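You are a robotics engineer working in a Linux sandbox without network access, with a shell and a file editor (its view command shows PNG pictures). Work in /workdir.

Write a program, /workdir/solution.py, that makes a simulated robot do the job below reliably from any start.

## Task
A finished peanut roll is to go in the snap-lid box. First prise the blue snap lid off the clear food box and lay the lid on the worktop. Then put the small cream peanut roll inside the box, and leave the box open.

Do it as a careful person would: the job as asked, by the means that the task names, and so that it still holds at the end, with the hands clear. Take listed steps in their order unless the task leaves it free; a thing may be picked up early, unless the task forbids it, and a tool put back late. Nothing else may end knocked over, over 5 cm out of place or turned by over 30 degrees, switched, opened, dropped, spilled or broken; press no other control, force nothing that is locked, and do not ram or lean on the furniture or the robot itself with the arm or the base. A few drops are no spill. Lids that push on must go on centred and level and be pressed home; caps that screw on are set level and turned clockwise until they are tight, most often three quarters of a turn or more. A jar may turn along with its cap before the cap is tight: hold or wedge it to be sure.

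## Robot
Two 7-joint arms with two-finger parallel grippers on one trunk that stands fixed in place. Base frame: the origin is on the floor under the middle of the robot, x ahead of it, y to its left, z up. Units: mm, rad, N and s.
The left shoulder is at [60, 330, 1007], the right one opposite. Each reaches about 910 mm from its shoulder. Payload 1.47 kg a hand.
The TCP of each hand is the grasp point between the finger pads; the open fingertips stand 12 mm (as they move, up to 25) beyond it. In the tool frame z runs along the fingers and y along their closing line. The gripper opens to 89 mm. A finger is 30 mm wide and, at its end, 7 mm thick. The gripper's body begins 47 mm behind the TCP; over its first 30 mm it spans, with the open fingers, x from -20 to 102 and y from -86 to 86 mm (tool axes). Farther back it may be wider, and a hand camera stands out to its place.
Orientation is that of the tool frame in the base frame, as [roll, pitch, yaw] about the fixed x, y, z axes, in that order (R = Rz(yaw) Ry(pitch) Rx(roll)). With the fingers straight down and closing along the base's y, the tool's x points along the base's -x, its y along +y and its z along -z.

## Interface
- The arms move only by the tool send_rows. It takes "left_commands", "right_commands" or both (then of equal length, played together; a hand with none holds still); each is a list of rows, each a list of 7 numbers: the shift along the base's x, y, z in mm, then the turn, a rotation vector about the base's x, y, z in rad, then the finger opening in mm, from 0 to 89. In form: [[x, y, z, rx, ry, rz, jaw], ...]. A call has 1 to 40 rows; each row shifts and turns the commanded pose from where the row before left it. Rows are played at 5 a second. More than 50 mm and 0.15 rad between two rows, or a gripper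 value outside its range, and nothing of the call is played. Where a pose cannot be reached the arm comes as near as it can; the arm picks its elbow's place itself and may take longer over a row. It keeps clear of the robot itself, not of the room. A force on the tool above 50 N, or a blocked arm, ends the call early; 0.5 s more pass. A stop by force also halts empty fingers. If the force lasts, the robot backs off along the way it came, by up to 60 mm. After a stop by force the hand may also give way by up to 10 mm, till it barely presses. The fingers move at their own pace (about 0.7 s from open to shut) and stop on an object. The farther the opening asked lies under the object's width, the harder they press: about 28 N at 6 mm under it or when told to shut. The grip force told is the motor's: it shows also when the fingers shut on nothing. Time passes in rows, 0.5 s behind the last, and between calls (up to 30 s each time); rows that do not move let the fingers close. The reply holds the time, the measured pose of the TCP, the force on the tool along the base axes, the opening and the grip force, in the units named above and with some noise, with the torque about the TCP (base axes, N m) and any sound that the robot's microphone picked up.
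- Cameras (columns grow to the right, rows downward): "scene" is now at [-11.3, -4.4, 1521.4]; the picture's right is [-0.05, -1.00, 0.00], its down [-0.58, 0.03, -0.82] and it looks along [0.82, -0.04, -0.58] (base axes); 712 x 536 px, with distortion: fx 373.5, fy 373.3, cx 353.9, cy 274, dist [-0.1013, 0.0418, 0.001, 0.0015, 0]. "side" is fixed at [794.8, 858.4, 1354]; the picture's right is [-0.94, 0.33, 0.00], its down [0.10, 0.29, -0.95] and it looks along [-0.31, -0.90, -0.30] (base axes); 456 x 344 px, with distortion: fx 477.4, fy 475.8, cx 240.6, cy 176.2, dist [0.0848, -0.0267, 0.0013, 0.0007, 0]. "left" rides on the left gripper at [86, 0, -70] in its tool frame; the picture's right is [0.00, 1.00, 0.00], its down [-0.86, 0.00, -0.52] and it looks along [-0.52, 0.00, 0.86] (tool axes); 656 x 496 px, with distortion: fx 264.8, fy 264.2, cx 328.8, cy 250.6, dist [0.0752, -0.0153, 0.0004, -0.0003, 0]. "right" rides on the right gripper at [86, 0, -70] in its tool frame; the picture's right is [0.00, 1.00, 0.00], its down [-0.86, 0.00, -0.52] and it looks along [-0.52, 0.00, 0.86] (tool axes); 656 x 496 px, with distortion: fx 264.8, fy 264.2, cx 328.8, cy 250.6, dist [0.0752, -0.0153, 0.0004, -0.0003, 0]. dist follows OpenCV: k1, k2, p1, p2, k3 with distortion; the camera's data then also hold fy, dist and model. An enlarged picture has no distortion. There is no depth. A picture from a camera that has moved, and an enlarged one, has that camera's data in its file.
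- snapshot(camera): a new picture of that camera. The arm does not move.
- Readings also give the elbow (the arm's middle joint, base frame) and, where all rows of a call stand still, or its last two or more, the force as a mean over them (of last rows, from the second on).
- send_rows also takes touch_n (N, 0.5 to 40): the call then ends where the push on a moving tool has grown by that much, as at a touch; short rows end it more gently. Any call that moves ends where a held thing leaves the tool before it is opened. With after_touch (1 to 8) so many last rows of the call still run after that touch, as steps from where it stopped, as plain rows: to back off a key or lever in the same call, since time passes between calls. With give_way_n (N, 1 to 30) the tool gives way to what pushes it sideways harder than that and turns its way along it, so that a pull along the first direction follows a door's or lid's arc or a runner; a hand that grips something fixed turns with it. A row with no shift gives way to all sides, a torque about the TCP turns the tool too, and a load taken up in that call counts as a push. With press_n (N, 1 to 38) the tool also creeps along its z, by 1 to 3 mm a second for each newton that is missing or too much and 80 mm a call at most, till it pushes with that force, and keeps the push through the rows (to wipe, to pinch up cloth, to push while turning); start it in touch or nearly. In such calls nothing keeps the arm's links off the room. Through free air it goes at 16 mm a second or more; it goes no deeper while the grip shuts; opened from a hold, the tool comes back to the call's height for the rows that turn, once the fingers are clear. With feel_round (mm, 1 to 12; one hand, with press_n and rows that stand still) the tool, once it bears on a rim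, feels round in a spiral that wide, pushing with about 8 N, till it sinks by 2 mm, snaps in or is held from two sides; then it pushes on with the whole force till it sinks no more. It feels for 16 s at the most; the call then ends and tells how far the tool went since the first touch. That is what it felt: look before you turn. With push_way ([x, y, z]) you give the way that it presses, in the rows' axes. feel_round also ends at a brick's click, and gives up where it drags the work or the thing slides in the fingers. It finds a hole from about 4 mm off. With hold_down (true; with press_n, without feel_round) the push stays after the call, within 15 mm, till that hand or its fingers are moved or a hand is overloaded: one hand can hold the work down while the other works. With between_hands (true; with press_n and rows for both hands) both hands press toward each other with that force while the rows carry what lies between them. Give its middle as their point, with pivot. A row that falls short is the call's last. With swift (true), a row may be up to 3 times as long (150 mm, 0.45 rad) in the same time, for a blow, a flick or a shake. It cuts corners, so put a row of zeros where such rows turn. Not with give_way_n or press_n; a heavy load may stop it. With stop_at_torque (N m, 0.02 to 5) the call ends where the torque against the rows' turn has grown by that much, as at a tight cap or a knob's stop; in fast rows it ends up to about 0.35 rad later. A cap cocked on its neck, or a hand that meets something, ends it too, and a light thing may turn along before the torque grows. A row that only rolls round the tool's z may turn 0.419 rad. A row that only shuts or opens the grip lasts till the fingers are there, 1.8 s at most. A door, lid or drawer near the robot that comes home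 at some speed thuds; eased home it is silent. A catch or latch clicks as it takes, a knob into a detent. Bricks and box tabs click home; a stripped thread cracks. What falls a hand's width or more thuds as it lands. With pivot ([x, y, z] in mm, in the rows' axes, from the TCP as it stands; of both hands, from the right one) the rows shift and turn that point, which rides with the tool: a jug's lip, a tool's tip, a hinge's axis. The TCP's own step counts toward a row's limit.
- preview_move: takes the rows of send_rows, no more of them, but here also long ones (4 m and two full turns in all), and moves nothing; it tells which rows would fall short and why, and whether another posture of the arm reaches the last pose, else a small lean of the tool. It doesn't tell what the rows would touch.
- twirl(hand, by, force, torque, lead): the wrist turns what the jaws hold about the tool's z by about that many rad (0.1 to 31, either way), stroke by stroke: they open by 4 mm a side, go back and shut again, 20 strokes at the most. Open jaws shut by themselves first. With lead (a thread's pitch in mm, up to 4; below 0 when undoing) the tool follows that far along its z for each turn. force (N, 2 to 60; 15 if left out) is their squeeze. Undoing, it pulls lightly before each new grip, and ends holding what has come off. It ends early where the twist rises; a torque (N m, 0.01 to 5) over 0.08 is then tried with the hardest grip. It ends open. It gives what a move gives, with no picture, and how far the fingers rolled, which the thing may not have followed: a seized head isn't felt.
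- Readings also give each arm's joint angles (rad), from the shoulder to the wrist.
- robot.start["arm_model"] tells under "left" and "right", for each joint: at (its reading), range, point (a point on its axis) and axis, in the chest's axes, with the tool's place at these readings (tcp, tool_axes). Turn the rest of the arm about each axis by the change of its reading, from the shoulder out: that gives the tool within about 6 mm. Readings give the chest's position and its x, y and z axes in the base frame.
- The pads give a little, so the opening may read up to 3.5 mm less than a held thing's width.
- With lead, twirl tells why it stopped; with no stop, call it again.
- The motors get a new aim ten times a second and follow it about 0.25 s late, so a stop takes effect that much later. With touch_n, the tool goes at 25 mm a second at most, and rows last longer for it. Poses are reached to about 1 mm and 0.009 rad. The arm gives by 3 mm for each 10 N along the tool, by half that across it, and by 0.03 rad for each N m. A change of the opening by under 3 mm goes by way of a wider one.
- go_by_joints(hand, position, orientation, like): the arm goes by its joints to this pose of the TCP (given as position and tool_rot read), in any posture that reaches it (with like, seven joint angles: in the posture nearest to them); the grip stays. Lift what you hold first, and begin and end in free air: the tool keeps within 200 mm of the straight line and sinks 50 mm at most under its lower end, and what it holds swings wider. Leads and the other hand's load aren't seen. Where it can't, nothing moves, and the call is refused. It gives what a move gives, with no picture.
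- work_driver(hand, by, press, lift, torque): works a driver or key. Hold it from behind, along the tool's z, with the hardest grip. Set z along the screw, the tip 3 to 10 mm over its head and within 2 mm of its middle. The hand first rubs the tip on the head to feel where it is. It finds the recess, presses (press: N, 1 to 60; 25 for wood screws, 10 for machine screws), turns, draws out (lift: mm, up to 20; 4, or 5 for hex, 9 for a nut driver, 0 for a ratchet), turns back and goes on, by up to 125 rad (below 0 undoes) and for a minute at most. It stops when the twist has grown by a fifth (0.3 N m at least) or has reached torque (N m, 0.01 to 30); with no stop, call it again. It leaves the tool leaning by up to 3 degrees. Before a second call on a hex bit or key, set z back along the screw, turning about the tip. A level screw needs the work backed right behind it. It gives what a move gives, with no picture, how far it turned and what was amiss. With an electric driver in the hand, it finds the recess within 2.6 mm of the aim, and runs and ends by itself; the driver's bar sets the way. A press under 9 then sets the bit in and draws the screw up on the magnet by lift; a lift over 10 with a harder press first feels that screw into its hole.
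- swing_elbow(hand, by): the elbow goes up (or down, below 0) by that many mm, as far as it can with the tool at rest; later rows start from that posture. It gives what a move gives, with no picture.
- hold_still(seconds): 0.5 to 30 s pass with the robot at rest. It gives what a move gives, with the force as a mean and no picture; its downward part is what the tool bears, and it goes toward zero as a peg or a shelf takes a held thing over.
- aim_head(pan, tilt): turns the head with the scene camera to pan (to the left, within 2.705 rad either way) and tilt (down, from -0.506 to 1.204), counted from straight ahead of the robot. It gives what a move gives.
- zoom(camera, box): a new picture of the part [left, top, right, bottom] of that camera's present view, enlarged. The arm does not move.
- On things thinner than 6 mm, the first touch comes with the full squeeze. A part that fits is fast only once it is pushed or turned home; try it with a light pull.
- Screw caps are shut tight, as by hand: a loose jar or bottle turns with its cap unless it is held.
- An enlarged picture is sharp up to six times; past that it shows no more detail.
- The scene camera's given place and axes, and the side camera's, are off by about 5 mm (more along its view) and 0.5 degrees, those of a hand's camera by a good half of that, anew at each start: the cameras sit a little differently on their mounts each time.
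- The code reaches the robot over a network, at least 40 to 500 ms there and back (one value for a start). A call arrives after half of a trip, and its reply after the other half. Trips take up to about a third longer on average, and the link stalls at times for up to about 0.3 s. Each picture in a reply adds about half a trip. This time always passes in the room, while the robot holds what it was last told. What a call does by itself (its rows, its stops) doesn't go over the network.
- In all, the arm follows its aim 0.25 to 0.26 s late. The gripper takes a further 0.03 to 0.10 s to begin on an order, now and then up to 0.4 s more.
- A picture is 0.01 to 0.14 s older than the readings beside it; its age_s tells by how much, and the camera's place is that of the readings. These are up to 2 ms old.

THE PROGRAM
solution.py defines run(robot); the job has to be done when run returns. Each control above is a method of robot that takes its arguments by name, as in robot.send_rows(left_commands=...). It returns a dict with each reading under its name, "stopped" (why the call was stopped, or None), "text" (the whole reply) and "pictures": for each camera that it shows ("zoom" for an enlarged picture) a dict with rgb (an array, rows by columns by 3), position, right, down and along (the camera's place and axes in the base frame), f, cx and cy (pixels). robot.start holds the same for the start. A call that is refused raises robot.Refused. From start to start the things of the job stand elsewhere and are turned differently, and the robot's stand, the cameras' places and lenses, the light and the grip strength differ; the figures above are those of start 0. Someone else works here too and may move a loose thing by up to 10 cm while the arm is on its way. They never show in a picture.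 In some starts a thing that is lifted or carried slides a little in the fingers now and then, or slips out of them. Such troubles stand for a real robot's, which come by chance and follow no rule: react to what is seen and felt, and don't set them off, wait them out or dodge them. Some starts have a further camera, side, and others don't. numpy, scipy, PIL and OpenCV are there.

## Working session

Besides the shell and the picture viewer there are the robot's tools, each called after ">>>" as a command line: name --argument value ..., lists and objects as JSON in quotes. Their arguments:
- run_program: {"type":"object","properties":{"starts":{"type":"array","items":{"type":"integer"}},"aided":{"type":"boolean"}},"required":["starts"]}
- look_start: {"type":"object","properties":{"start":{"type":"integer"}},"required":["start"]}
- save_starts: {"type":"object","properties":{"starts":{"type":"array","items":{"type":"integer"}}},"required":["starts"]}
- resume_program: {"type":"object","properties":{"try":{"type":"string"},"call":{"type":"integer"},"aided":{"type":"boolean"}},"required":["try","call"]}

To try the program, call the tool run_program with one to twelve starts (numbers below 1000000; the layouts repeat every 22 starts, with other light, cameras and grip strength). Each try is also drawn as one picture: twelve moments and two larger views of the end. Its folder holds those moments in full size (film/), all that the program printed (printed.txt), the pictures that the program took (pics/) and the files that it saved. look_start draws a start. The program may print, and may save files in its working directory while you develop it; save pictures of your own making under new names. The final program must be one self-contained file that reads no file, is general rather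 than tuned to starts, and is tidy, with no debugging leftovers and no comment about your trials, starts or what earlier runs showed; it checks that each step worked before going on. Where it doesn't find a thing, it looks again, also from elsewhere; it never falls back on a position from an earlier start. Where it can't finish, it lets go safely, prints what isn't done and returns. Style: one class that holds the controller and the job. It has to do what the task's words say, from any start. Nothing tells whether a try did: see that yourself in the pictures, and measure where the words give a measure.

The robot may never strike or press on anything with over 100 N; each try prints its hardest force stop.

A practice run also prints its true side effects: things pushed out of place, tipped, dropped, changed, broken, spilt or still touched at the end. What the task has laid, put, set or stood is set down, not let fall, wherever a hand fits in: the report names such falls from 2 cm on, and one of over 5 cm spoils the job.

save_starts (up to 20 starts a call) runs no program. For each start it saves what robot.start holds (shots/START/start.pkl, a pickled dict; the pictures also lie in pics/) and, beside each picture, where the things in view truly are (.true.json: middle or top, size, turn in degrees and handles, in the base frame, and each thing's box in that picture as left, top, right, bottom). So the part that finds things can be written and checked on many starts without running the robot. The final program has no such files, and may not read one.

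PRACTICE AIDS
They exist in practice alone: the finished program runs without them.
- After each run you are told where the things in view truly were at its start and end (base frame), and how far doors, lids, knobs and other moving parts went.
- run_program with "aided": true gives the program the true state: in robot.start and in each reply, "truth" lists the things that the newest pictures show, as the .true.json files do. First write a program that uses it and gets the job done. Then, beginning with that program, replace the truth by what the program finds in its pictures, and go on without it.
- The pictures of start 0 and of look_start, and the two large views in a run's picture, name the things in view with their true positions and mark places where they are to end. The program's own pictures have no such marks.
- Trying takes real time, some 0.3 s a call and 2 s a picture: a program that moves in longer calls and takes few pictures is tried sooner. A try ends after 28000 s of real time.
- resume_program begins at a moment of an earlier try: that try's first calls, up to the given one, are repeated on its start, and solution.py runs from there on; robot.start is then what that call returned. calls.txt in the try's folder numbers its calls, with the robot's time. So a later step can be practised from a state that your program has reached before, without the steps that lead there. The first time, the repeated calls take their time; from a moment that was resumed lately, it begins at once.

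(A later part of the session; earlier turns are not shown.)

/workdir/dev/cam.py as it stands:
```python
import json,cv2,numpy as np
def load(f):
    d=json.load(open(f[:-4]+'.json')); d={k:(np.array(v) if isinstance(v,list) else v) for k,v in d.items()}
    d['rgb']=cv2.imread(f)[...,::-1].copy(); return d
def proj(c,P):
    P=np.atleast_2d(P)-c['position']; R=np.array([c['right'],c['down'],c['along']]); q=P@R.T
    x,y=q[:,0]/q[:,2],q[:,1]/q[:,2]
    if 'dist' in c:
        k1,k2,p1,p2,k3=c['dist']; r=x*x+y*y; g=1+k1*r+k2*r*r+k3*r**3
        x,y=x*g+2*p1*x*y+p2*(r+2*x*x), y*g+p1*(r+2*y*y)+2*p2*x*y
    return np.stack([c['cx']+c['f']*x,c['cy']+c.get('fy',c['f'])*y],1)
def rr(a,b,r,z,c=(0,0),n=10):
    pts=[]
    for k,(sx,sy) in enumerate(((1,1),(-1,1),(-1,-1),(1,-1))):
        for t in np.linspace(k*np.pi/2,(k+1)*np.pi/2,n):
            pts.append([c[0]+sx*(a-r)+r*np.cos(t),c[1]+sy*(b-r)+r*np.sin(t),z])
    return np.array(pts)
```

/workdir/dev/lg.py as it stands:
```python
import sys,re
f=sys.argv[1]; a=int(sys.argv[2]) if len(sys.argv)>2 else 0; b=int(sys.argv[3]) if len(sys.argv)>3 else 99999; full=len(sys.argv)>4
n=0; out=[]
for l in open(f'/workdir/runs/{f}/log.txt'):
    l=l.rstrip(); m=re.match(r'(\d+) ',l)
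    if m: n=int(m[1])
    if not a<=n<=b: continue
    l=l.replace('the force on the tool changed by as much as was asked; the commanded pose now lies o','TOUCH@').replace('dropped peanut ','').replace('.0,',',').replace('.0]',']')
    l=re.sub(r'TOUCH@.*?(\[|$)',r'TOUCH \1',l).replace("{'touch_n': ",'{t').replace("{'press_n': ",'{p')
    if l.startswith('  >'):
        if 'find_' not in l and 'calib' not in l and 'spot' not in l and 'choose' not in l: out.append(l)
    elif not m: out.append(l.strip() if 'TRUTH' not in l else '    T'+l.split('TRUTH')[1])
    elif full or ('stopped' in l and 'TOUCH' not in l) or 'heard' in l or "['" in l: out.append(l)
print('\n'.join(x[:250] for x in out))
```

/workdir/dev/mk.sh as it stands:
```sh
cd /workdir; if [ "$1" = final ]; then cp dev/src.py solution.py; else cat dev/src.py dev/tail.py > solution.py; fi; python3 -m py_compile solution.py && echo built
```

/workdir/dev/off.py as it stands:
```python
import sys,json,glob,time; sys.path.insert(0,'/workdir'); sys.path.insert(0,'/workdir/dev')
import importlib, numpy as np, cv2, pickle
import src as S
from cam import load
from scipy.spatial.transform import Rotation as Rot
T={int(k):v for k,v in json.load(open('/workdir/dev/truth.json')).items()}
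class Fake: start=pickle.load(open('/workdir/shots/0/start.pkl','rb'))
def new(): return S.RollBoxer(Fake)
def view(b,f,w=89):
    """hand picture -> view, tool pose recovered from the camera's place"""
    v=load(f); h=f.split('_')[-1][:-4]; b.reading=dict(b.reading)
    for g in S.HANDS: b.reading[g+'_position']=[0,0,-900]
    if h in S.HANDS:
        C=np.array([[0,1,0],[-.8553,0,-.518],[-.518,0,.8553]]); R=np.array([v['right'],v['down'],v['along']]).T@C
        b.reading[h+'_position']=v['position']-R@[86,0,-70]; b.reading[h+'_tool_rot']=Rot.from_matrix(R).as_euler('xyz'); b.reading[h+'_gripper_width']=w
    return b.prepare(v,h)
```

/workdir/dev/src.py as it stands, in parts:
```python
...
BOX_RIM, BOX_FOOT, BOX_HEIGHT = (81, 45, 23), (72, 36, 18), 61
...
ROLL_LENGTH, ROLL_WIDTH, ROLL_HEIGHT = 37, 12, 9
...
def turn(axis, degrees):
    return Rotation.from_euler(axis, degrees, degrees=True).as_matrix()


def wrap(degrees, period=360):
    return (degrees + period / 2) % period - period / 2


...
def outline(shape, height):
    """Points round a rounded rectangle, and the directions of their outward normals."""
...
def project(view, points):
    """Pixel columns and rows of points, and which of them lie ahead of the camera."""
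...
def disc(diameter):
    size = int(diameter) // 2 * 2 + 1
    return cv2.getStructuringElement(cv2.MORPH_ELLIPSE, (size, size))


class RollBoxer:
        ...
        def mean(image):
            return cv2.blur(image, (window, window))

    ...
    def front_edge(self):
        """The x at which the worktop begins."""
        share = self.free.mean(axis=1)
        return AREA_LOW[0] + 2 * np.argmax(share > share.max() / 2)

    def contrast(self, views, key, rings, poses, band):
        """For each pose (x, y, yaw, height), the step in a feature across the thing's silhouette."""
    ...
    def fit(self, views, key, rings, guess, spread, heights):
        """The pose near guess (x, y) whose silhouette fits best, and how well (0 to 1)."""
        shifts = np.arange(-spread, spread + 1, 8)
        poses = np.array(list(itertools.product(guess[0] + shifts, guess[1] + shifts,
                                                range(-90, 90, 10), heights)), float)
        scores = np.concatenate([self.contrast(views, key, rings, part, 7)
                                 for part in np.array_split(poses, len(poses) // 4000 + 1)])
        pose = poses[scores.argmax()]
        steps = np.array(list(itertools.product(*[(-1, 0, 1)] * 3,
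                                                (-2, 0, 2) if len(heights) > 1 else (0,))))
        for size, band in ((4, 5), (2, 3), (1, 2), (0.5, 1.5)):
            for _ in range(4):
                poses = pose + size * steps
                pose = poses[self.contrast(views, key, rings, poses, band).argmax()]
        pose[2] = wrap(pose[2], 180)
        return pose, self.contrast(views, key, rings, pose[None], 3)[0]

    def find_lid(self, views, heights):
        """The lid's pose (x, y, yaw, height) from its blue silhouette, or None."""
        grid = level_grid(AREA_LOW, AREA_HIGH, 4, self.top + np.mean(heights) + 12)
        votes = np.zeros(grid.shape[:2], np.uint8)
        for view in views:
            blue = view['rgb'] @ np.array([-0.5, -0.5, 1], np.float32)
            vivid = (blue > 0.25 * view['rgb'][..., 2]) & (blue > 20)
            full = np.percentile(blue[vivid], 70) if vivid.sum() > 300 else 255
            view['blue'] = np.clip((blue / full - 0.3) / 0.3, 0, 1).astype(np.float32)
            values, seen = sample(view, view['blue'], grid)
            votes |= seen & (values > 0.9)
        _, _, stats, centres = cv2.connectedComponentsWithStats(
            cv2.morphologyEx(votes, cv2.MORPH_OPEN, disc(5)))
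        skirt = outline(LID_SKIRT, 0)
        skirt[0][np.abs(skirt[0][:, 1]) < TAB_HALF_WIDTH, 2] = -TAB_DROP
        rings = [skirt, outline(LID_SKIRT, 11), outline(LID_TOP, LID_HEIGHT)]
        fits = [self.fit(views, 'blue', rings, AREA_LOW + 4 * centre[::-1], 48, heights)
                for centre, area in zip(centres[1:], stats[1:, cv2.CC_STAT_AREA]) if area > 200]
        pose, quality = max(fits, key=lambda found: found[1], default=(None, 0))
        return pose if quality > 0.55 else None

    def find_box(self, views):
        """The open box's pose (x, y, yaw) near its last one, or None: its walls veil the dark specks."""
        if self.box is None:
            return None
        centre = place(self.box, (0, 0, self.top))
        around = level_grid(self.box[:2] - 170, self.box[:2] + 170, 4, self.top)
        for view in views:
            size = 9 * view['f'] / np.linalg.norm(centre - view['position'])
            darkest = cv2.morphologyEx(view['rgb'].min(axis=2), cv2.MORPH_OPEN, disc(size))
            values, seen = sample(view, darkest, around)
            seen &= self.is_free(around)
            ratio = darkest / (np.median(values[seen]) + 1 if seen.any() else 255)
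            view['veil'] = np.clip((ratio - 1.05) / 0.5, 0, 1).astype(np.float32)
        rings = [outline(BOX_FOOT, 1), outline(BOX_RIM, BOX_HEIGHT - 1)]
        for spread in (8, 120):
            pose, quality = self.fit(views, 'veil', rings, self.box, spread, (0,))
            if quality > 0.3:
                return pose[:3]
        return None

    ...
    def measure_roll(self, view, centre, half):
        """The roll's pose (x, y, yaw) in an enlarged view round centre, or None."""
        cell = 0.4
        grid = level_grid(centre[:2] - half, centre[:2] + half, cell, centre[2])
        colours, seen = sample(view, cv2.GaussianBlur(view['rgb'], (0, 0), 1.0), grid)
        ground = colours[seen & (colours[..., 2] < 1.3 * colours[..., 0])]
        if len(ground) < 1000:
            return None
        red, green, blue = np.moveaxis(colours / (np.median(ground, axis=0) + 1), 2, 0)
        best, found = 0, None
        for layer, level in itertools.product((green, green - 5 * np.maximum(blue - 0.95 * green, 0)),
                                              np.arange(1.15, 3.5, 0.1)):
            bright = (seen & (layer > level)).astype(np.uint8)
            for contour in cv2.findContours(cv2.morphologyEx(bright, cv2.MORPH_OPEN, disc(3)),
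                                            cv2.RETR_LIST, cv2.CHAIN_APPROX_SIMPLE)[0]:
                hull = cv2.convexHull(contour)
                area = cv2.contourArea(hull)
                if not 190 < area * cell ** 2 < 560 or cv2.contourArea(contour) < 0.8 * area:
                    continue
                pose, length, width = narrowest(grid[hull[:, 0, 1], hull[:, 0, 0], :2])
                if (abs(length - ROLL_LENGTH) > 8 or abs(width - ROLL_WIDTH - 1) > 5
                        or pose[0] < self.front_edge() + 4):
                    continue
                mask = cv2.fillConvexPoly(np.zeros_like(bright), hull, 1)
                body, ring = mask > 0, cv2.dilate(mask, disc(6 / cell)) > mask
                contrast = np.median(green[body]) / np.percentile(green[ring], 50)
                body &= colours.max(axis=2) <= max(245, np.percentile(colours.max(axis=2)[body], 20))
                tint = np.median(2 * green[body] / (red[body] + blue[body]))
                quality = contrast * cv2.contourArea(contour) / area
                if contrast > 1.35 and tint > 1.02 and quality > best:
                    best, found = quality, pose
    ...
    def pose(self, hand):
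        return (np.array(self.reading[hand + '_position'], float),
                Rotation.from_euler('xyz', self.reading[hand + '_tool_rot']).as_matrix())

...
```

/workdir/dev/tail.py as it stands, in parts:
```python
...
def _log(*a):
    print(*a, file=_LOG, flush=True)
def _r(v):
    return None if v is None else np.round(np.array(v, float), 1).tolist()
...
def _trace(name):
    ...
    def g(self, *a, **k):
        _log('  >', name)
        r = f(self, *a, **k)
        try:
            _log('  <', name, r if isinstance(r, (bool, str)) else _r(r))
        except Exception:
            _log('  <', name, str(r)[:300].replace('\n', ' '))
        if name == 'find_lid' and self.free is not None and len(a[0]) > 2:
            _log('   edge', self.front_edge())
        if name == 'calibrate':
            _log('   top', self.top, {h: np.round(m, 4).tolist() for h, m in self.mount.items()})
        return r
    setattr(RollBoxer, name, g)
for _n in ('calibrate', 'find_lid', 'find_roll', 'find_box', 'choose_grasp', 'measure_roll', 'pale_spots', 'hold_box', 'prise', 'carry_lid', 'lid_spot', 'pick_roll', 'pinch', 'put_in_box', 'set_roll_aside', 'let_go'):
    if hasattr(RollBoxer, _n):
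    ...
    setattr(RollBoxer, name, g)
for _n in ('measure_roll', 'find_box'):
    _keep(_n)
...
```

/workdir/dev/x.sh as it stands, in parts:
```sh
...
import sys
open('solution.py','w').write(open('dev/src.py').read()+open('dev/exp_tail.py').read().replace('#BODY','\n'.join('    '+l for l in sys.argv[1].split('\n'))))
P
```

View /tmp/m.png

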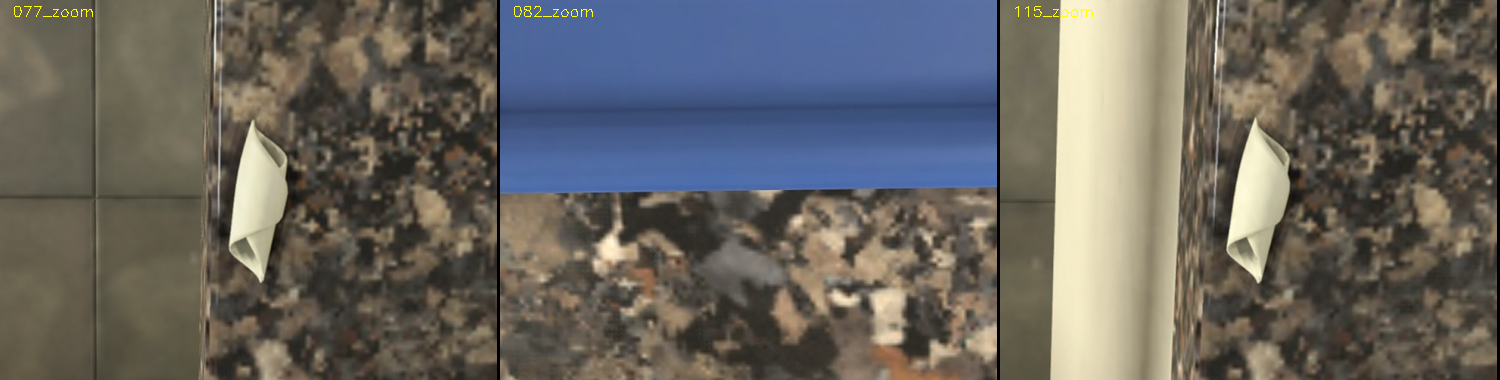

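```bash
cd /workdir && python3 - <<'E'
s=open('dev/src.py').read()
def rep(a,b):
    global s
    assert s.count(a)==1,a
    s=s.replace(a,b)
rep("""        ground = colours[seen & (colours[..., 2] < 1.3 * colours[..., 0])]
""","""        edge = self.front_edge()
        ground = colours[seen & (grid[..., 0] > edge + 5) & (colours[..., 2] < 1.3 * colours[..., 0])]
""")
rep("""                if (abs(length - ROLL_LENGTH) > 8 or abs(width - ROLL_WIDTH - 1) > 5
                        or pose[0] < self.front_edge() + 4):
""","""                if abs(length - ROLL_LENGTH) > 8 or abs(width - ROLL_WIDTH - 1) > 5 or pose[0] < edge:
""")
rep("""        _, _, stats, centres = cv2.connectedComponentsWithStats(
            cv2.morphologyEx(votes, cv2.MORPH_OPEN, disc(5)))
""","""        votes = cv2.morphologyEx(votes, cv2.MORPH_OPEN, disc(5))
        _, _, stats, centres = cv2.connectedComponentsWithStats(cv2.dilate(votes, disc(21)))
""")
rep("if area > 200]","if area > 1000]")
rep("return pose if quality > 0.55 else None","return pose if quality > 0.45 else None")
rep("return pose, self.contrast(views, key, rings, pose[None], 3)[0]","return pose, self.contrast(views, key, rings, pose[None], 4)[0]")
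open('dev/src.py','w').write(s)
t=open('dev/tail.py').read()
t=t.replace("for _n in ('measure_roll', 'find_box'):","for _n in ('measure_roll', 'find_box', 'find_lid'):")
t=t.replace("for _n in ('calibrate', ","for _n in ('calibrate', 'fit', ")
t=t.replace("        _log('  >', name)\n        r = f(self, *a, **k)\n","        name == 'fit' or _log('  >', name)\n        r = f(self, *a, **k)\n        if name == 'fit':\n            _log('   fit', a[1], _r(r[0]), round(r[1], 2))\n            return r\n")
open('dev/tail.py','w').write(t)
E
cat > dev/reg.py <<'E'
from off import *
from src import *
from multiprocessing import Pool
def one(f):
    d=pickle.load(open(f,'rb')); b=new(); b.__dict__.update(d['st']); name=f.split('/')[-1][:-8]
    vs=d['v'] if isinstance(d['v'],list) else [d['v']]
    for v in vs: v['rgb']=v['rgb'].astype(np.float32)
    q=[]; f0=b.fit
    def fit(*a):
        r=f0(*a); q.append(round(r[1],2)); return r
    b.fit=fit
    r=getattr(b,name)(d['v'],*d['a']); t=d['truth'].get({'measure_roll':'dropped peanut roll','find_box':'food box','find_lid':'lid'}[name])
    tag=f.split('/')[-2]+'/'+f[-7:-4]
    if name=='measure_roll':
        inside=t is not None and np.abs(np.array(t[0][:2])-d['a'][0][:2]).max()<d['a'][1]-15
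        if r is None: return (tag,'MISS' if inside else 'neg',None)
    elif r is None: return (tag,'MISS',q)
    e=np.array([*(r[:2]-t[0][:2]),wrap(r[2]-t[1],180)]).round(1)
    return (tag,'ok' if np.hypot(*e[:2])<7 and abs(e[2])<12 else 'WRONG',e.tolist()+[len(vs),q])
if __name__=='__main__':
    fs=sorted(f for p in sys.argv[2:] for f in glob.glob(f'/workdir/runs/{p}/{sys.argv[1]}_*.pkl'))
    rs=Pool(4).map(one,fs)
    for r in rs:
        if r[1] in('MISS','WRONG'): print(r)
    ok=[r[2] for r in rs if r[1]=='ok']; e=np.array([x[:3] for x in ok])
    print({k:sum(r[1]==k for r in rs) for k in('ok','neg','MISS','WRONG')},'mean',e.mean(0).round(1),'sd',e.std(0).round(1),'max',np.abs(e).max(0))
    if ok[0][4]: print('lowest q',sorted((max(x[4]),x[3]) for x in ok)[:12])
E
cd dev; nproc; time python3 reg.py measure_roll '022_*'; python3 reg.py find_box '022_*' '014_*'; python3 t14.py 119_left 120_right; python3 t14.py 102_left 103_right
```

```text
2
('022_start11/103', 'MISS', None)
('022_start15/102', 'MISS', None)
{'ok': 48, 'neg': 27, 'MISS': 2, 'WRONG': 0} mean [-0.8 -0.7  1.3] sd [1.1 1.5 2. ] max [3.8 5.1 7. ]
('022_start16/164', 'WRONG', [-1.0, 8.9, 2.5, 1, [np.float64(0.35)]])
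{'ok': 34, 'neg': 0, 'MISS': 0, 'WRONG': 1} mean [-0.9 -0.2  0.4] sd [1.2 1.7 1. ] max [4.3 6.4 5.5]
lowest q [(np.float64(0.3), 1), (np.float64(0.39), 1), (np.float64(0.45), 1), (np.float64(0.46), 1), (np.float64(0.49), 1), (np.float64(0.49), 6), (np.float64(0.5), 6), (np.float64(0.51), 6), (np.float64(0.52), 6), (np.float64(0.53), 1), (np.float64(0.54), 1), (np.float64(0.54), 6)]
   fit [594.   0.] [594.3   1.3   1.5  52. ] 0.64
[594.28454842   1.31193326   1.5         52.        ]
   fit [ 599. -106.] [ 6.010e+02 -1.113e+02  5.000e-01  5.300e+01] 0.69
[ 6.01001508e+02 -1.11276018e+02  5.00000000e-01  5.30000000e+01]
   fit [594.   0.] [594.3   1.3   1.5  52. ] 0.64
[594.28454842   1.31193326   1.5         52.        ]
   fit [ 599. -109.] [ 601.2 -110.9    1.5   53. ] 0.88
[ 601.22665633 -110.90972491    1.5          53.        ]
real	0m13.211s
user	0m23.126s
sys	0m1.031s
```

```bash
cd /workdir && for s in 11 13 16 17 15 19; do echo == $s; python3 dev/lg.py 022_start$s | grep -v "> measure_roll\|pale_spots\|edge\|calibrate\|  > " | grep -v "T .* lid" | cut -c1-130 | awk '{printf "%s | ", $0} END {print ""}' | sed 's/< //g; s/  */ /g; s/measure_roll/mr/g; s/find_//g'; done
```

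```text
== 11
 T 1 food box [600, -53, 900] 0.0 0 | T 1 roll [547, -154, 875] -90.0 6 | top 870.6430569419301 {'left': [3.6955, 1.1096, -4.1876, -0.0006, 0.0003, -0.0019], 'right': [1.4916, 0.1303, -1.0328, -0.0032, -0 | lid [600.1, -52.5, -0.5, 53] | lid [601, -52.9, 0, 52] | lid [601.4, -51.4, 1, 52] | T 22 food box [601, -53, 900] 0.0 0 | hold_box True | lid [599.4, -51.6, -1, 52] | T 30 food box [600, -53, 900] 0.0 0 | T 31 food box [601, -53, 900] 0.0 0 | T 38 food box [600, -53, 901] 0.0 0 | 40 send 77.4 l [580.5, 17.4, 918.4] F[0, 0.5, -0.3] w0.0/19.6 ['heard: pop'] | T 40 food box [600, -53, 900] 0.0 0 | T 41 food box [601, -53, 900] 0.0 0 | prise True | lid [600.4, -52.1, 0, 54] | mr [546.4, -159.1, 86] | roll [546.4, -159.1, 86] | lid [600, -52.6, -0.5, 54] | lid_spot [597.9, -292.6, -0.5, 9.5] | T 67 food box [601, -52, 900] 0.0 0 | carry_lid None | lid [599, -292.6, -0.5, 10.5] | box [601, -52.1, 0] | mr None | mr None | mr [546.3, -158.9, 86] | roll [546.3, -158.9, 86] | choose_grasp (np.float64(-1.5769651040941155), 'right', 12, (180, 0, 0)) | mr [546.3, -151.5, -90] | mr None | mr [546.5, -151.7, -90] | T 110 roll [546, -154, 875] -90.0 6 | T 111 roll [546, -154, 875] -90.0 8 | pinch True | T 112 roll [547, -153, 890] -90.0 8 | pick_roll right | T 113 roll [554, -138, 889] -90.0 8 | T 114 roll [554, -139, 953] -90.0 8 | T 115 roll [600, -53, 954] -90.0 8 | box [600.5, -51.6, -0.5] | T 117 roll [601, -54, 887] -90.0 8 | T 118 food box [602, -52, 900] 0.0 0 | T 118 roll [601, -54, 879] -90.0 8 | T 119 roll [601, -53, 881] -90.0 8 | T 120 roll [602, -53, 879] -90.0 6 | put_in_box True | lid [599.5, -292.3, -0.5, 10.5] | box [601, -52.1, 0] | mr [601.4, -52.3, -90] | roll [601.4, -52.3, -90] | 
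== 13
 T 1 food box [600, -193, 900] 0.0 0 | T 1 roll [671, -101, 875] 113.0 6 | top 870.9059692766716 {'left': [-2.0133, -0.0968, 3.577, 0.0027, 0.0029, 0.0002], 'right': [1.5504, 0.7236, -4.535, -0.0007, -0.00 | lid [600.9, -192.1, 0, 52] | lid [600.8, -193.5, 0, 52] | lid [601.5, -193.6, 0, 52] | T 22 food box [601, -194, 900] 0.0 0 | hold_box True | lid [601.3, -191.8, 0.5, 52] | T 38 food box [601, -194, 901] 0.0 0 | 39 send 72.8 l [581.2, -122.5, 918.2] F[-0.5, 0, 0.2] w0.2/16.7 ['heard: pop'] | T 39 food box [601, -193, 900] 0.0 0 | T 40 food box [601, -194, 900] 0.0 0 | prise True | lid [601.1, -192.6, 0, 53] | mr [670.8, -100.1, -65] | roll [670.8, -100.1, -65] | lid [600.9, -194.7, -0.5, 53] | lid_spot [602.9, 35.3, -0.5, 9.5] | T 65 food box [601, -195, 900] 0.0 0 | T 66 food box [602, -195, 900] 0.0 0 | T 67 food box [602, -195, 900] -1.0 0 | carry_lid None | lid [604.6, 34.7, -0.5, 11.5] | box [601.9, -195.2, -0.5] | mr [671, -100.2, -65] | roll [671, -100.2, -65] | choose_grasp (np.float64(-1.2364784772269255), 'right', 12, (0, 0, 0)) | mr [671, -100.8, -65] | mr [670.8, -100.6, -64] | T 98 roll [670, -101, 875] 113.0 6 | T 99 roll [670, -102, 875] 116.0 0 | pinch True | T 100 roll [670, -102, 890] 116.0 0 | pick_roll right | T 102 roll [669, -102, 953] 116.0 0 | T 103 roll [602, -196, 955] 90.0 0 | T 104 roll [601, -196, 954] 90.0 0 | box [601.9, -193.7, -0.5] | T 105 roll [602, -196, 889] 90.0 0 | T 106 roll [602, -195, 879] 90.0 6 | T 107 food box [605, -195, 900] -1.0 0 | T 107 roll [605, -195, 879] 90.0 6 | T 108 roll [604, -195, 879] 90.0 6 | put_in_box True | lid [604.5, 34.6, 0, 11.5] | box [605.4, -194.7, -0.5] | mr [605, -195.1, -90] | roll [605, -195.1, -90] | 
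== 16
 T 1 food box [556, -50, 900] 0.0 0 | T 1 roll [726, 104, 875] -169.0 6 | top 870.9366694373399 {'left': [0.2993, 0.3551, -4.0447, 0.0001, 0.0028, -0.0014], 'right': [-1.7237, 0.1418, -1.1235, 0.0011, 0.0 | lid [554.6, -49, -0.5, 53] | lid [554.8, -50.5, 0.5, 52] | lid None | hold_box False | lid [554.7, -49.1, 0, 53] | lid [554.8, -50.5, 0.5, 52] | lid [555, -51.1, 0.5, 52] | T 42 food box [557, -51, 900] 0.0 0 | hold_box True | lid [556.1, -49.4, -0.5, 52] | 58 send 90.5 l [537, 18.8, 917.7] F[-0.3, 1.4, 0] w0.0/22.6 ['heard: pop'] | prise True | lid [555.8, -50.4, 0.5, 54] | mr [724.7, 103.2, 14] | roll [724.7, 103.2, 14] | lid None | carry_lid None | lid [555.3, -50.5, 0.5, 54] | mr [724.7, 102.9, 14] | roll [724.7, 102.9, 14] | lid None | carry_lid None | lid [555.5, -50.3, 0.5, 54] | mr [725.1, 103.2, 13] | roll [725.1, 103.2, 13] | lid [555.5, -50.6, 1, 54] | lid_spot [569.5, -280.4, 1, 9.5] | T 122 food box [557, -50, 900] 0.0 0 | carry_lid None | lid [570.7, -278.7, -0.5, 10.5] | box [556.5, -49.6, 1] | mr [724.8, 103, 14] | roll [724.8, 103, 14] | choose_grasp (np.float64(39.556086527012646), 'left', 12, (0, 16, 0)) | mr [724.9, 104, 14] | mr [724.6, 103.8, 12] | T 157 roll [726, 104, 875] -169.0 4 | pinch True | T 158 roll [726, 105, 890] -169.0 4 | pick_roll left | T 159 roll [669, 51, 890] -169.0 4 | T 160 roll [668, 51, 952] -169.0 4 | T 161 roll [556, -45, 951] 90.0 17 | box [556, -41.1, 2.5] | T 165 roll [556, -36, 951] 91.0 17 | box [556, -43.6, 1] | T 167 roll [555, -39, 951] 91.0 17 | T 168 roll [556, -39, 884] 91.0 17 | T 169 roll [556, -39, 879] 92.0 9 | T 170 roll [556, -39, 880] 92.0 9 | T 171 roll [556, -39, 879] 93.0 6 | put_in_box True | lid [571.1, -278.5, 0, 10.5] | box [556, -49.6, 0.5] | mr [555.2, -38.3, -85] | roll [555.2, -38.3, -85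] | 
== 17
 T 1 food box [527, -50, 900] 0.0 0 | T 1 roll [507, 35, 875] -179.0 6 | top 870.065143262768 {'left': [1.8432, 0.0693, -1.6173, 0.0018, -0.0028, 0], 'right': [1.4708, -1.415, -0.3899, -0.0029, 0.0001, 0 | lid [526, -49.1, 0, 53] | lid [530.4, -49.4, 0, 52] | lid [529.3, -48.1, 0.5, 52] | T 22 food box [528, -49, 900] 0.0 0 | hold_box True | lid [526.8, -45.8, -0.5, 52] | T 40 food box [528, -50, 901] 0.0 0 | 42 send 66.2 l [507.8, 22.9, 919.2] F[-0.9, -1, -1] w0.0/22.1 ['heard: pop'] | T 42 food box [528, -49, 900] 0.0 0 | prise True | lid [526.6, -48.3, 0, 54] | mr [507.4, 34.2, 0] | roll [507.4, 34.2, 0] | lid [528.1, -48.9, -1, 54] | lid_spot [574, -279.7, -1, 9.5] | carry_lid None | lid [574, -279.2, -1, 10.5] | box [527.1, -48.4, 0] | mr [507.6, 34.2, 0] | roll [507.6, 34.2, 0] | choose_grasp (np.float64(68.6778506975756), 'left', 35.3839357485096, (72, -8, 0)) | mr [507.2, 33.4, 4] | mr [507.2, 33.4, 4] | T 102 roll [509, 35, 875] -177.0 6 | T 104 roll [508, 34, 875] -170.0 6 | T 106 roll [508, 34, 875] -169.0 6 | T 108 roll [508, 33, 875] -160.0 6 | T 111 roll [508, 33, 875] -159.0 6 | T 112 roll [510, 46, 875] -83.0 6 | pinch True | T 115 roll [511, 46, 875] -84.0 6 | pick_roll None | lid [574, -279.1, -1, 11.5] | box [527.1, -48.9, 0.5] | mr None | mr [511.1, 45.3, -83] | roll [511.1, 45.3, -83] | choose_grasp (np.float64(1.1705030794548583), 'left', 12, (180, 0, 0)) | mr [511.6, 46.4, -83] | mr [511.4, 45.9, -82] | T 157 roll [510, 46, 875] -82.0 6 | pinch True | T 158 roll [510, 45, 889] -82.0 6 | pick_roll left | T 159 roll [511, 36, 889] -82.0 6 | T 160 roll [511, 36, 953] -82.0 6 | T 161 roll [528, -50, 953] -89.0 6 | box [528.6, -48.9, -0.5] | T 163 roll [528, -50, 888] -89.0 6 | T 164 roll [528, -50, 879] -89.0 9 | T 165 roll [528, -50, 880] -89.0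 9 | T 166 roll [528, -50, 879] -90.0 6 | put_in_box True | lid [574.1, -278.9, -0.5, 10.5] | box [527.1, -48.4, 0] | mr [526.1, -49.8, -90] | roll [526.1, -49.8, -90] | 
== 15
 T 1 food box [600, -143, 900] 0.0 0 | T 1 roll [563, -244, 875] 144.0 6 | top 871.0269580173875 {'left': [-4.1778, -0.2485, 3.0267, 0.003, -0.0016, -0.0002], 'right': [-0.9397, 0.0319, 4.9832, -0.0035, -0 | lid [597.3, -142, -0.5, 52] | lid [599.8, -144.4, 0.5, 52] | lid [600.4, -143.6, 0.5, 52] | T 23 food box [601, -144, 900] 0.0 0 | hold_box True | T 26 food box [601, -144, 900] 1.0 0 | lid [599.1, -143, -0.5, 52] | T 28 food box [601, -144, 900] 0.0 0 | T 39 food box [601, -145, 901] 0.0 0 | T 40 food box [601, -144, 901] 0.0 0 | 41 send 74.5 l [580.9, -73, 918.8] F[0.2, -0.3, -0.6] w0.0/22.7 ['heard: pop'] | T 41 food box [601, -144, 900] 1.0 0 | T 42 food box [601, -144, 900] 0.0 0 | prise True | lid [598, -143.6, 0.5, 53] | mr [559.3, -243.3, -34] | roll [559.3, -243.3, -34] | lid [598, -143.6, 0, 53] | lid_spot [598, 66.4, 0, 9.5] | T 68 food box [602, -143, 900] 0.0 0 | carry_lid None | lid [598.8, 66.4, 0.5, 11.5] | box [599, -142.1, 0] | mr None | mr None | mr [559.2, -243, -34] | roll [559.2, -243, -34] | choose_grasp (np.float64(18.58144280415672), 'right', 12, (0, -8, 6)) | mr None | mr [560.1, -244.8, -29] | T 110 roll [562, -245, 875] 144.0 6 | T 111 roll [561, -246, 875] 150.0 3 | pinch True | T 112 roll [561, -245, 891] 150.0 3 | pick_roll right | T 113 roll [561, -245, 890] 150.0 3 | T 114 roll [563, -246, 954] 150.0 3 | T 115 roll [600, -146, 952] 90.0 12 | box [599.5, -141.6, -0.5] | T 117 roll [599, -144, 952] 90.0 12 | T 118 roll [598, -145, 887] 90.0 12 | T 119 roll [599, -144, 879] 90.0 8 | T 120 food box [599, -143, 900] 0.0 0 | T 120 roll [595, -144, 879] 90.0 1 | T 121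 roll [594, -144, 879] 90.0 6 | put_in_box True | lid [599.1, 66.5, 0.5, 11.5] | box [595.5, -142.6, 0.5] | mr [591.1, -143.8, -90] | roll [591.1, -143.8, -90] | 
== 19
 T 1 food box [650, -183, 900] 0.0 0 | T 1 roll [695, 90, 875] 88.0 6 | top 871.9098975785016 {'left': [2.8853, -3.2364, -2.0984, 0.0039, -0.0004, 0.0003], 'right': [-2.3897, 2.2447, 4.2405, -0.0093, 0. | lid [648.8, -182.9, -0.5, 52] | lid [643.5, -185.3, 1, 52] | lid [650.4, -185, 0.5, 52] | lid [650.2, -184.9, 0.5, 52] | lid [650.3, -185.1, 0.5, 52] | T 26 food box [652, -185, 900] 1.0 0 | hold_box True | lid [646.5, -182.7, 1, 52] | 42 send 69.0 l [625.7, -113.3, 919.7] F[0.5, 0.4, -0.7] w0.0/22.4 ['heard: pop'] | prise True | lid [650.1, -184.8, 1.5, 53] | mr [693.4, 88, -90] | roll [693.4, 88, -90] | lid [648.7, -185.5, 1, 53] | lid_spot [631.7, 214.2, 1, 9.5] | carry_lid None | lid [635.1, 214.2, 2, 11.5] | box [649.7, -186, 0.5] | mr [693.4, 87.8, -90] | roll [693.4, 87.8, -90] | choose_grasp (np.float64(7.769760978447037), 'left', 12, (180, -8, 0)) | mr [694, 89.2, -90] | mr [694, 89.4, -90] | T 102 roll [694, 90, 875] 89.0 6 | T 103 roll [693, 90, 875] 90.0 9 | pinch True | T 104 roll [694, 90, 891] 90.0 9 | pick_roll left | T 105 roll [689, 62, 890] 90.0 9 | T 106 roll [689, 63, 954] 90.0 9 | T 107 roll [637, -166, 961] 92.0 24 | box None | put_in_box False | T 109 roll [614, -56, 962] 92.0 24 | T 110 roll [614, -55, 895] 92.0 24 | T 111 roll [614, -55, 883] 92.0 24 | T 112 roll [617, -60, 875] 95.0 6 | set_roll_aside None | lid [634.7, 213.8, 2, 11.5] | box [650.2, -186, 1] | mr None | mr [615.2, -59.5, -85] | roll [615.2, -59.5, -85] | choose_grasp (np.float64(0.33819310866932817), 'right', 12, (0, 0, 0)) | mr [615, -59.7, -90] | mr [615.4, -59.9, -85] | T 143 roll [616, -60, 875] 95.0 6 | T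 144 roll [615, -60, 875] 95.0 2 | pinch True | T 145 roll [615, -60, 891] 95.0 2 | pick_roll right | T 146 roll [626, -97, 890] 95.0 2 | T 147 roll [625, -98, 955] 95.0 2 | T 148 roll [650, -186, 957] 91.0 2 | box [650.2, -184, 1] | T 150 roll [651, -186, 956] 91.0 2 | T 151 roll [651, -186, 889] 91.0 2 | T 152 roll [651, -185, 879] 91.0 6 | T 153 food box [656, -185, 900] 1.0 0 | T 153 roll [653, -185, 879] 91.0 6 | T 154 food box [655, -185, 900] 1.0 0 | put_in_box True | lid [634.8, 214.2, 2, 11.5] | box [652.7, -185.5, 1.5] | mr [650.9, -184.3, -90] | roll [650.9, -184.3, -90] | 
```

```bash
cd /workdir/dev && cat > vb.py <<'E'
from off import *
from src import *
out=[]
for f in sys.argv[1:]:
    d=pickle.load(open('/workdir/runs/'+f,'rb')); b=new(); b.__dict__.update(d['st'])
    for v in d['v']: v['rgb']=v['rgb'].astype(np.float32)
    r=b.find_box(d['v']); t=d['truth']['food box']; print(f,r,t)
    for v in d['v'][:2]:
        im=np.ascontiguousarray((v['rgb']*(0.4+0.6*v['clear'])[...,None]).astype(np.uint8)[...,::-1]); ve=cv2.cvtColor((v['veil']*v['clear']*255).astype(np.uint8),cv2.COLOR_GRAY2BGR)
        for ring in (outline(BOX_FOOT, 1), outline(BOX_RIM, BOX_HEIGHT - 1)):
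            u,vv,_=project(v,ring[0]@turn('z',t[1]).T+[*t[0][:2],b.top])
            for a,c in zip(u,vv): cv2.circle(ve,(int(a),int(c)),1,(0,0,255),-1)
        out.append(np.vstack([im,ve]))
cv2.imwrite('/tmp/m.png',np.hstack(out))
E
ls ../runs/022_start19/find_box* ../runs/022_start16/find_box*; python3 vb.py 022_start19/find_box_108.pkl 022_start16/find_box_164.pkl 022_start15/find_box_116.pkl; python3 lg.py 022_start13 104 109 1 | cut -c1-150;  python3 lg.py 022_start19 150 154 1 | cut -c1-150
```

```text
../runs/022_start16/find_box_139.pkl
../runs/022_start16/find_box_164.pkl
../runs/022_start16/find_box_166.pkl
../runs/022_start16/find_box_184.pkl
../runs/022_start19/find_box_086.pkl
../runs/022_start19/find_box_108.pkl
../runs/022_start19/find_box_123.pkl
../runs/022_start19/find_box_149.pkl
../runs/022_start19/find_box_164.pkl
022_start19/find_box_108.pkl [ 647.68550369 -188.53562654    6.5       ] ([652.0, -185.0, 900.0], 1.0, 0)
022_start16/find_box_164.pkl [555.9729064  -41.10344828   2.5       ] ([557.0, -50.0, 900.0], 0.0, 0)
022_start15/find_box_116.pkl [ 5.99455801e+02 -1.41580110e+02 -5.00000000e-01] ([602.0, -143.0, 900.0], 0.0, 0)
105 send 189.4 r [601.9, -195.5, 910.1] F[0.2, 0.2, 0.2] w10.7/0.5 {t3}
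    T 105 roll [602, -196, 889] 90.0 0
106 send 191.7 r [602, -195.4, 899.3] F[-0.8, -0.4, 2] w10.7/1.1 {t2}
    T 106 roll [602, -195, 879] 90.0 6
107 send 193.4 r [601.9, -195.2, 899.3] F[-0.6, -0.02, 2.43] w19.6/0.1
    T 107 food box [605, -195, 900] -1.0 0
    T 107 roll [605, -195, 879] 90.0 6
108 send 195.8 r [601.9, -195.4, 977.9] F[-0.5, 0.7, 0.3] w19.6/0.1
    T 108 roll [604, -195, 879] 90.0 6
< put_in_box True
109 send 197.2 l [470.7, 331.3, 1132.5] F[0.3, 0.5, -0.2] w88.6/0.1 r [601.6, -196.2, 1071.3] F[-0.1, 0.2, -0.3] w19.6/0.0
150 send 244.2 r [650.8, -185.7, 976.9] F[0.9, 0.3, 0.8] w11.1/1.0
    T 150 roll [651, -186, 956] 91.0 2
151 send 247.5 r [650.5, -185.8, 910.3] F[0.2, -0.2, 0.1] w11.1/0.5 {t3}
    T 151 roll [651, -186, 889] 91.0 2
152 send 249.7 r [650.7, -185.3, 899.4] F[-0.3, -0.1, 0.3] w11.1/0.1 {t2}
    T 152 roll [651, -185, 879] 91.0 6
153 send 251.3 r [650.6, -185.2, 899.1] F[0.01, 0.13, 1.61] w19.5/0.1
    T 153 food box [656, -185, 900] 1.0 0
    T 153 roll [653, -185, 879] 91.0 6
154 send 253.6 r [650.4, -185.5, 977.1] F[-0.1, 0.7, -0.7] w19.9/0.1
    T 154 food box [655, -185, 900] 1.0 0
< put_in_box True
```

View /tmp/m.png

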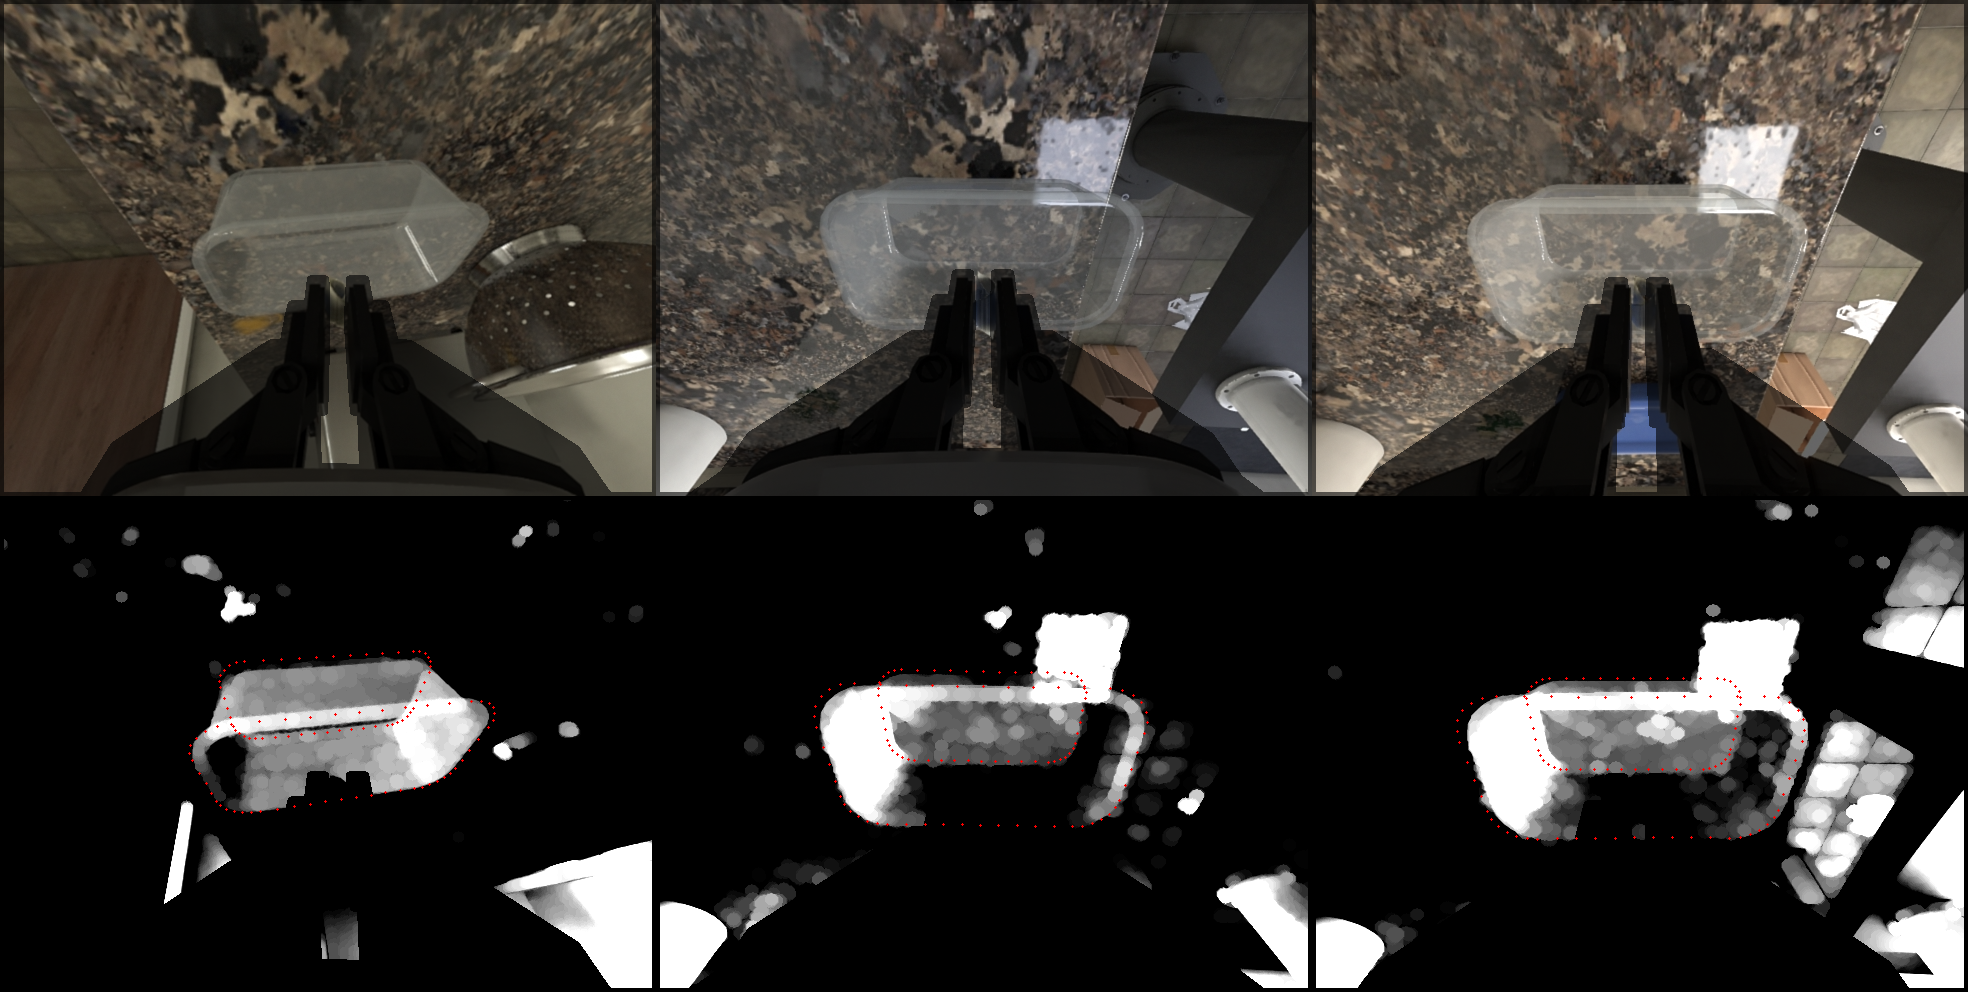

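```bash
cd /workdir/dev && cp src.py src_a.py && for v in "[outline(BOX_RIM, BOX_HEIGHT - 1)]" "[outline(BOX_FOOT, 9), outline(BOX_RIM, BOX_HEIGHT - 1)]" "[outline((70,33,16), 4), outline(BOX_RIM, BOX_HEIGHT - 1)]" "[outline(BOX_RIM, BOX_HEIGHT - 4), outline(BOX_RIM, BOX_HEIGHT - 1)]"; do python3 - "$v" <<'E'
import sys
s=open('src_a.py').read(); open('src.py','w').write(s.replace("[outline(BOX_FOOT, 1), outline(BOX_RIM, BOX_HEIGHT - 1)]",sys.argv[1]))
E
echo "$v"; python3 reg.py find_box '022_*' '014_*' | sed 's/np.float64//g'; done; cp src_a.py src.py
```

```text
[outline(BOX_RIM, BOX_HEIGHT - 1)]
{'ok': 35, 'neg': 0, 'MISS': 0, 'WRONG': 0} mean [-0.9 -0.1  0.1] sd [1.2 0.9 0.7] max [3.5 3.  2. ]
lowest q [((0.39), 1), ((0.47), 6), ((0.5), 1), ((0.51), 6), ((0.52), 1), ((0.52), 6), ((0.52), 6), ((0.53), 1), ((0.53), 6), ((0.54), 1), ((0.54), 6), ((0.55), 1)]
[outline(BOX_FOOT, 9), outline(BOX_RIM, BOX_HEIGHT - 1)]
{'ok': 35, 'neg': 0, 'MISS': 0, 'WRONG': 0} mean [-1.2 -0.   0.2] sd [1.3 1.4 1.1] max [3.5 4.4 3.5]
lowest q [((0.36), 1), ((0.44), 1), ((0.46), 1), ((0.47), 1), ((0.5), 1), ((0.5), 1), ((0.54), 1), ((0.57), 6), ((0.59), 1), ((0.59), 1), ((0.59), 6), ((0.59), 6)]
[outline((70,33,16), 4), outline(BOX_RIM, BOX_HEIGHT - 1)]
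{'ok': 35, 'neg': 0, 'MISS': 0, 'WRONG': 0} mean [-1.1  0.   0.2] sd [1.2 1.4 0.8] max [3.5 3.9 2. ]
lowest q [((0.36), 1), ((0.45), 1), ((0.46), 1), ((0.48), 1), ((0.5), 1), ((0.53), 1), ((0.6), 1), ((0.6), 1), ((0.6), 6), ((0.61), 1), ((0.61), 6), ((0.61), 6)]
[outline(BOX_RIM, BOX_HEIGHT - 4), outline(BOX_RIM, BOX_HEIGHT - 1)]
{'ok': 35, 'neg': 0, 'MISS': 0, 'WRONG': 0} mean [-1.  -0.3  0.2] sd [1.3 0.8 0.6] max [3.5 1.9 2. ]
lowest q [((0.39), 1), ((0.47), 6), ((0.53), 1), ((0.53), 1), ((0.53), 1), ((0.53), 1), ((0.55), 1), ((0.55), 6), ((0.55), 6), ((0.56), 1), ((0.56), 6), ((0.56), 6)]
```

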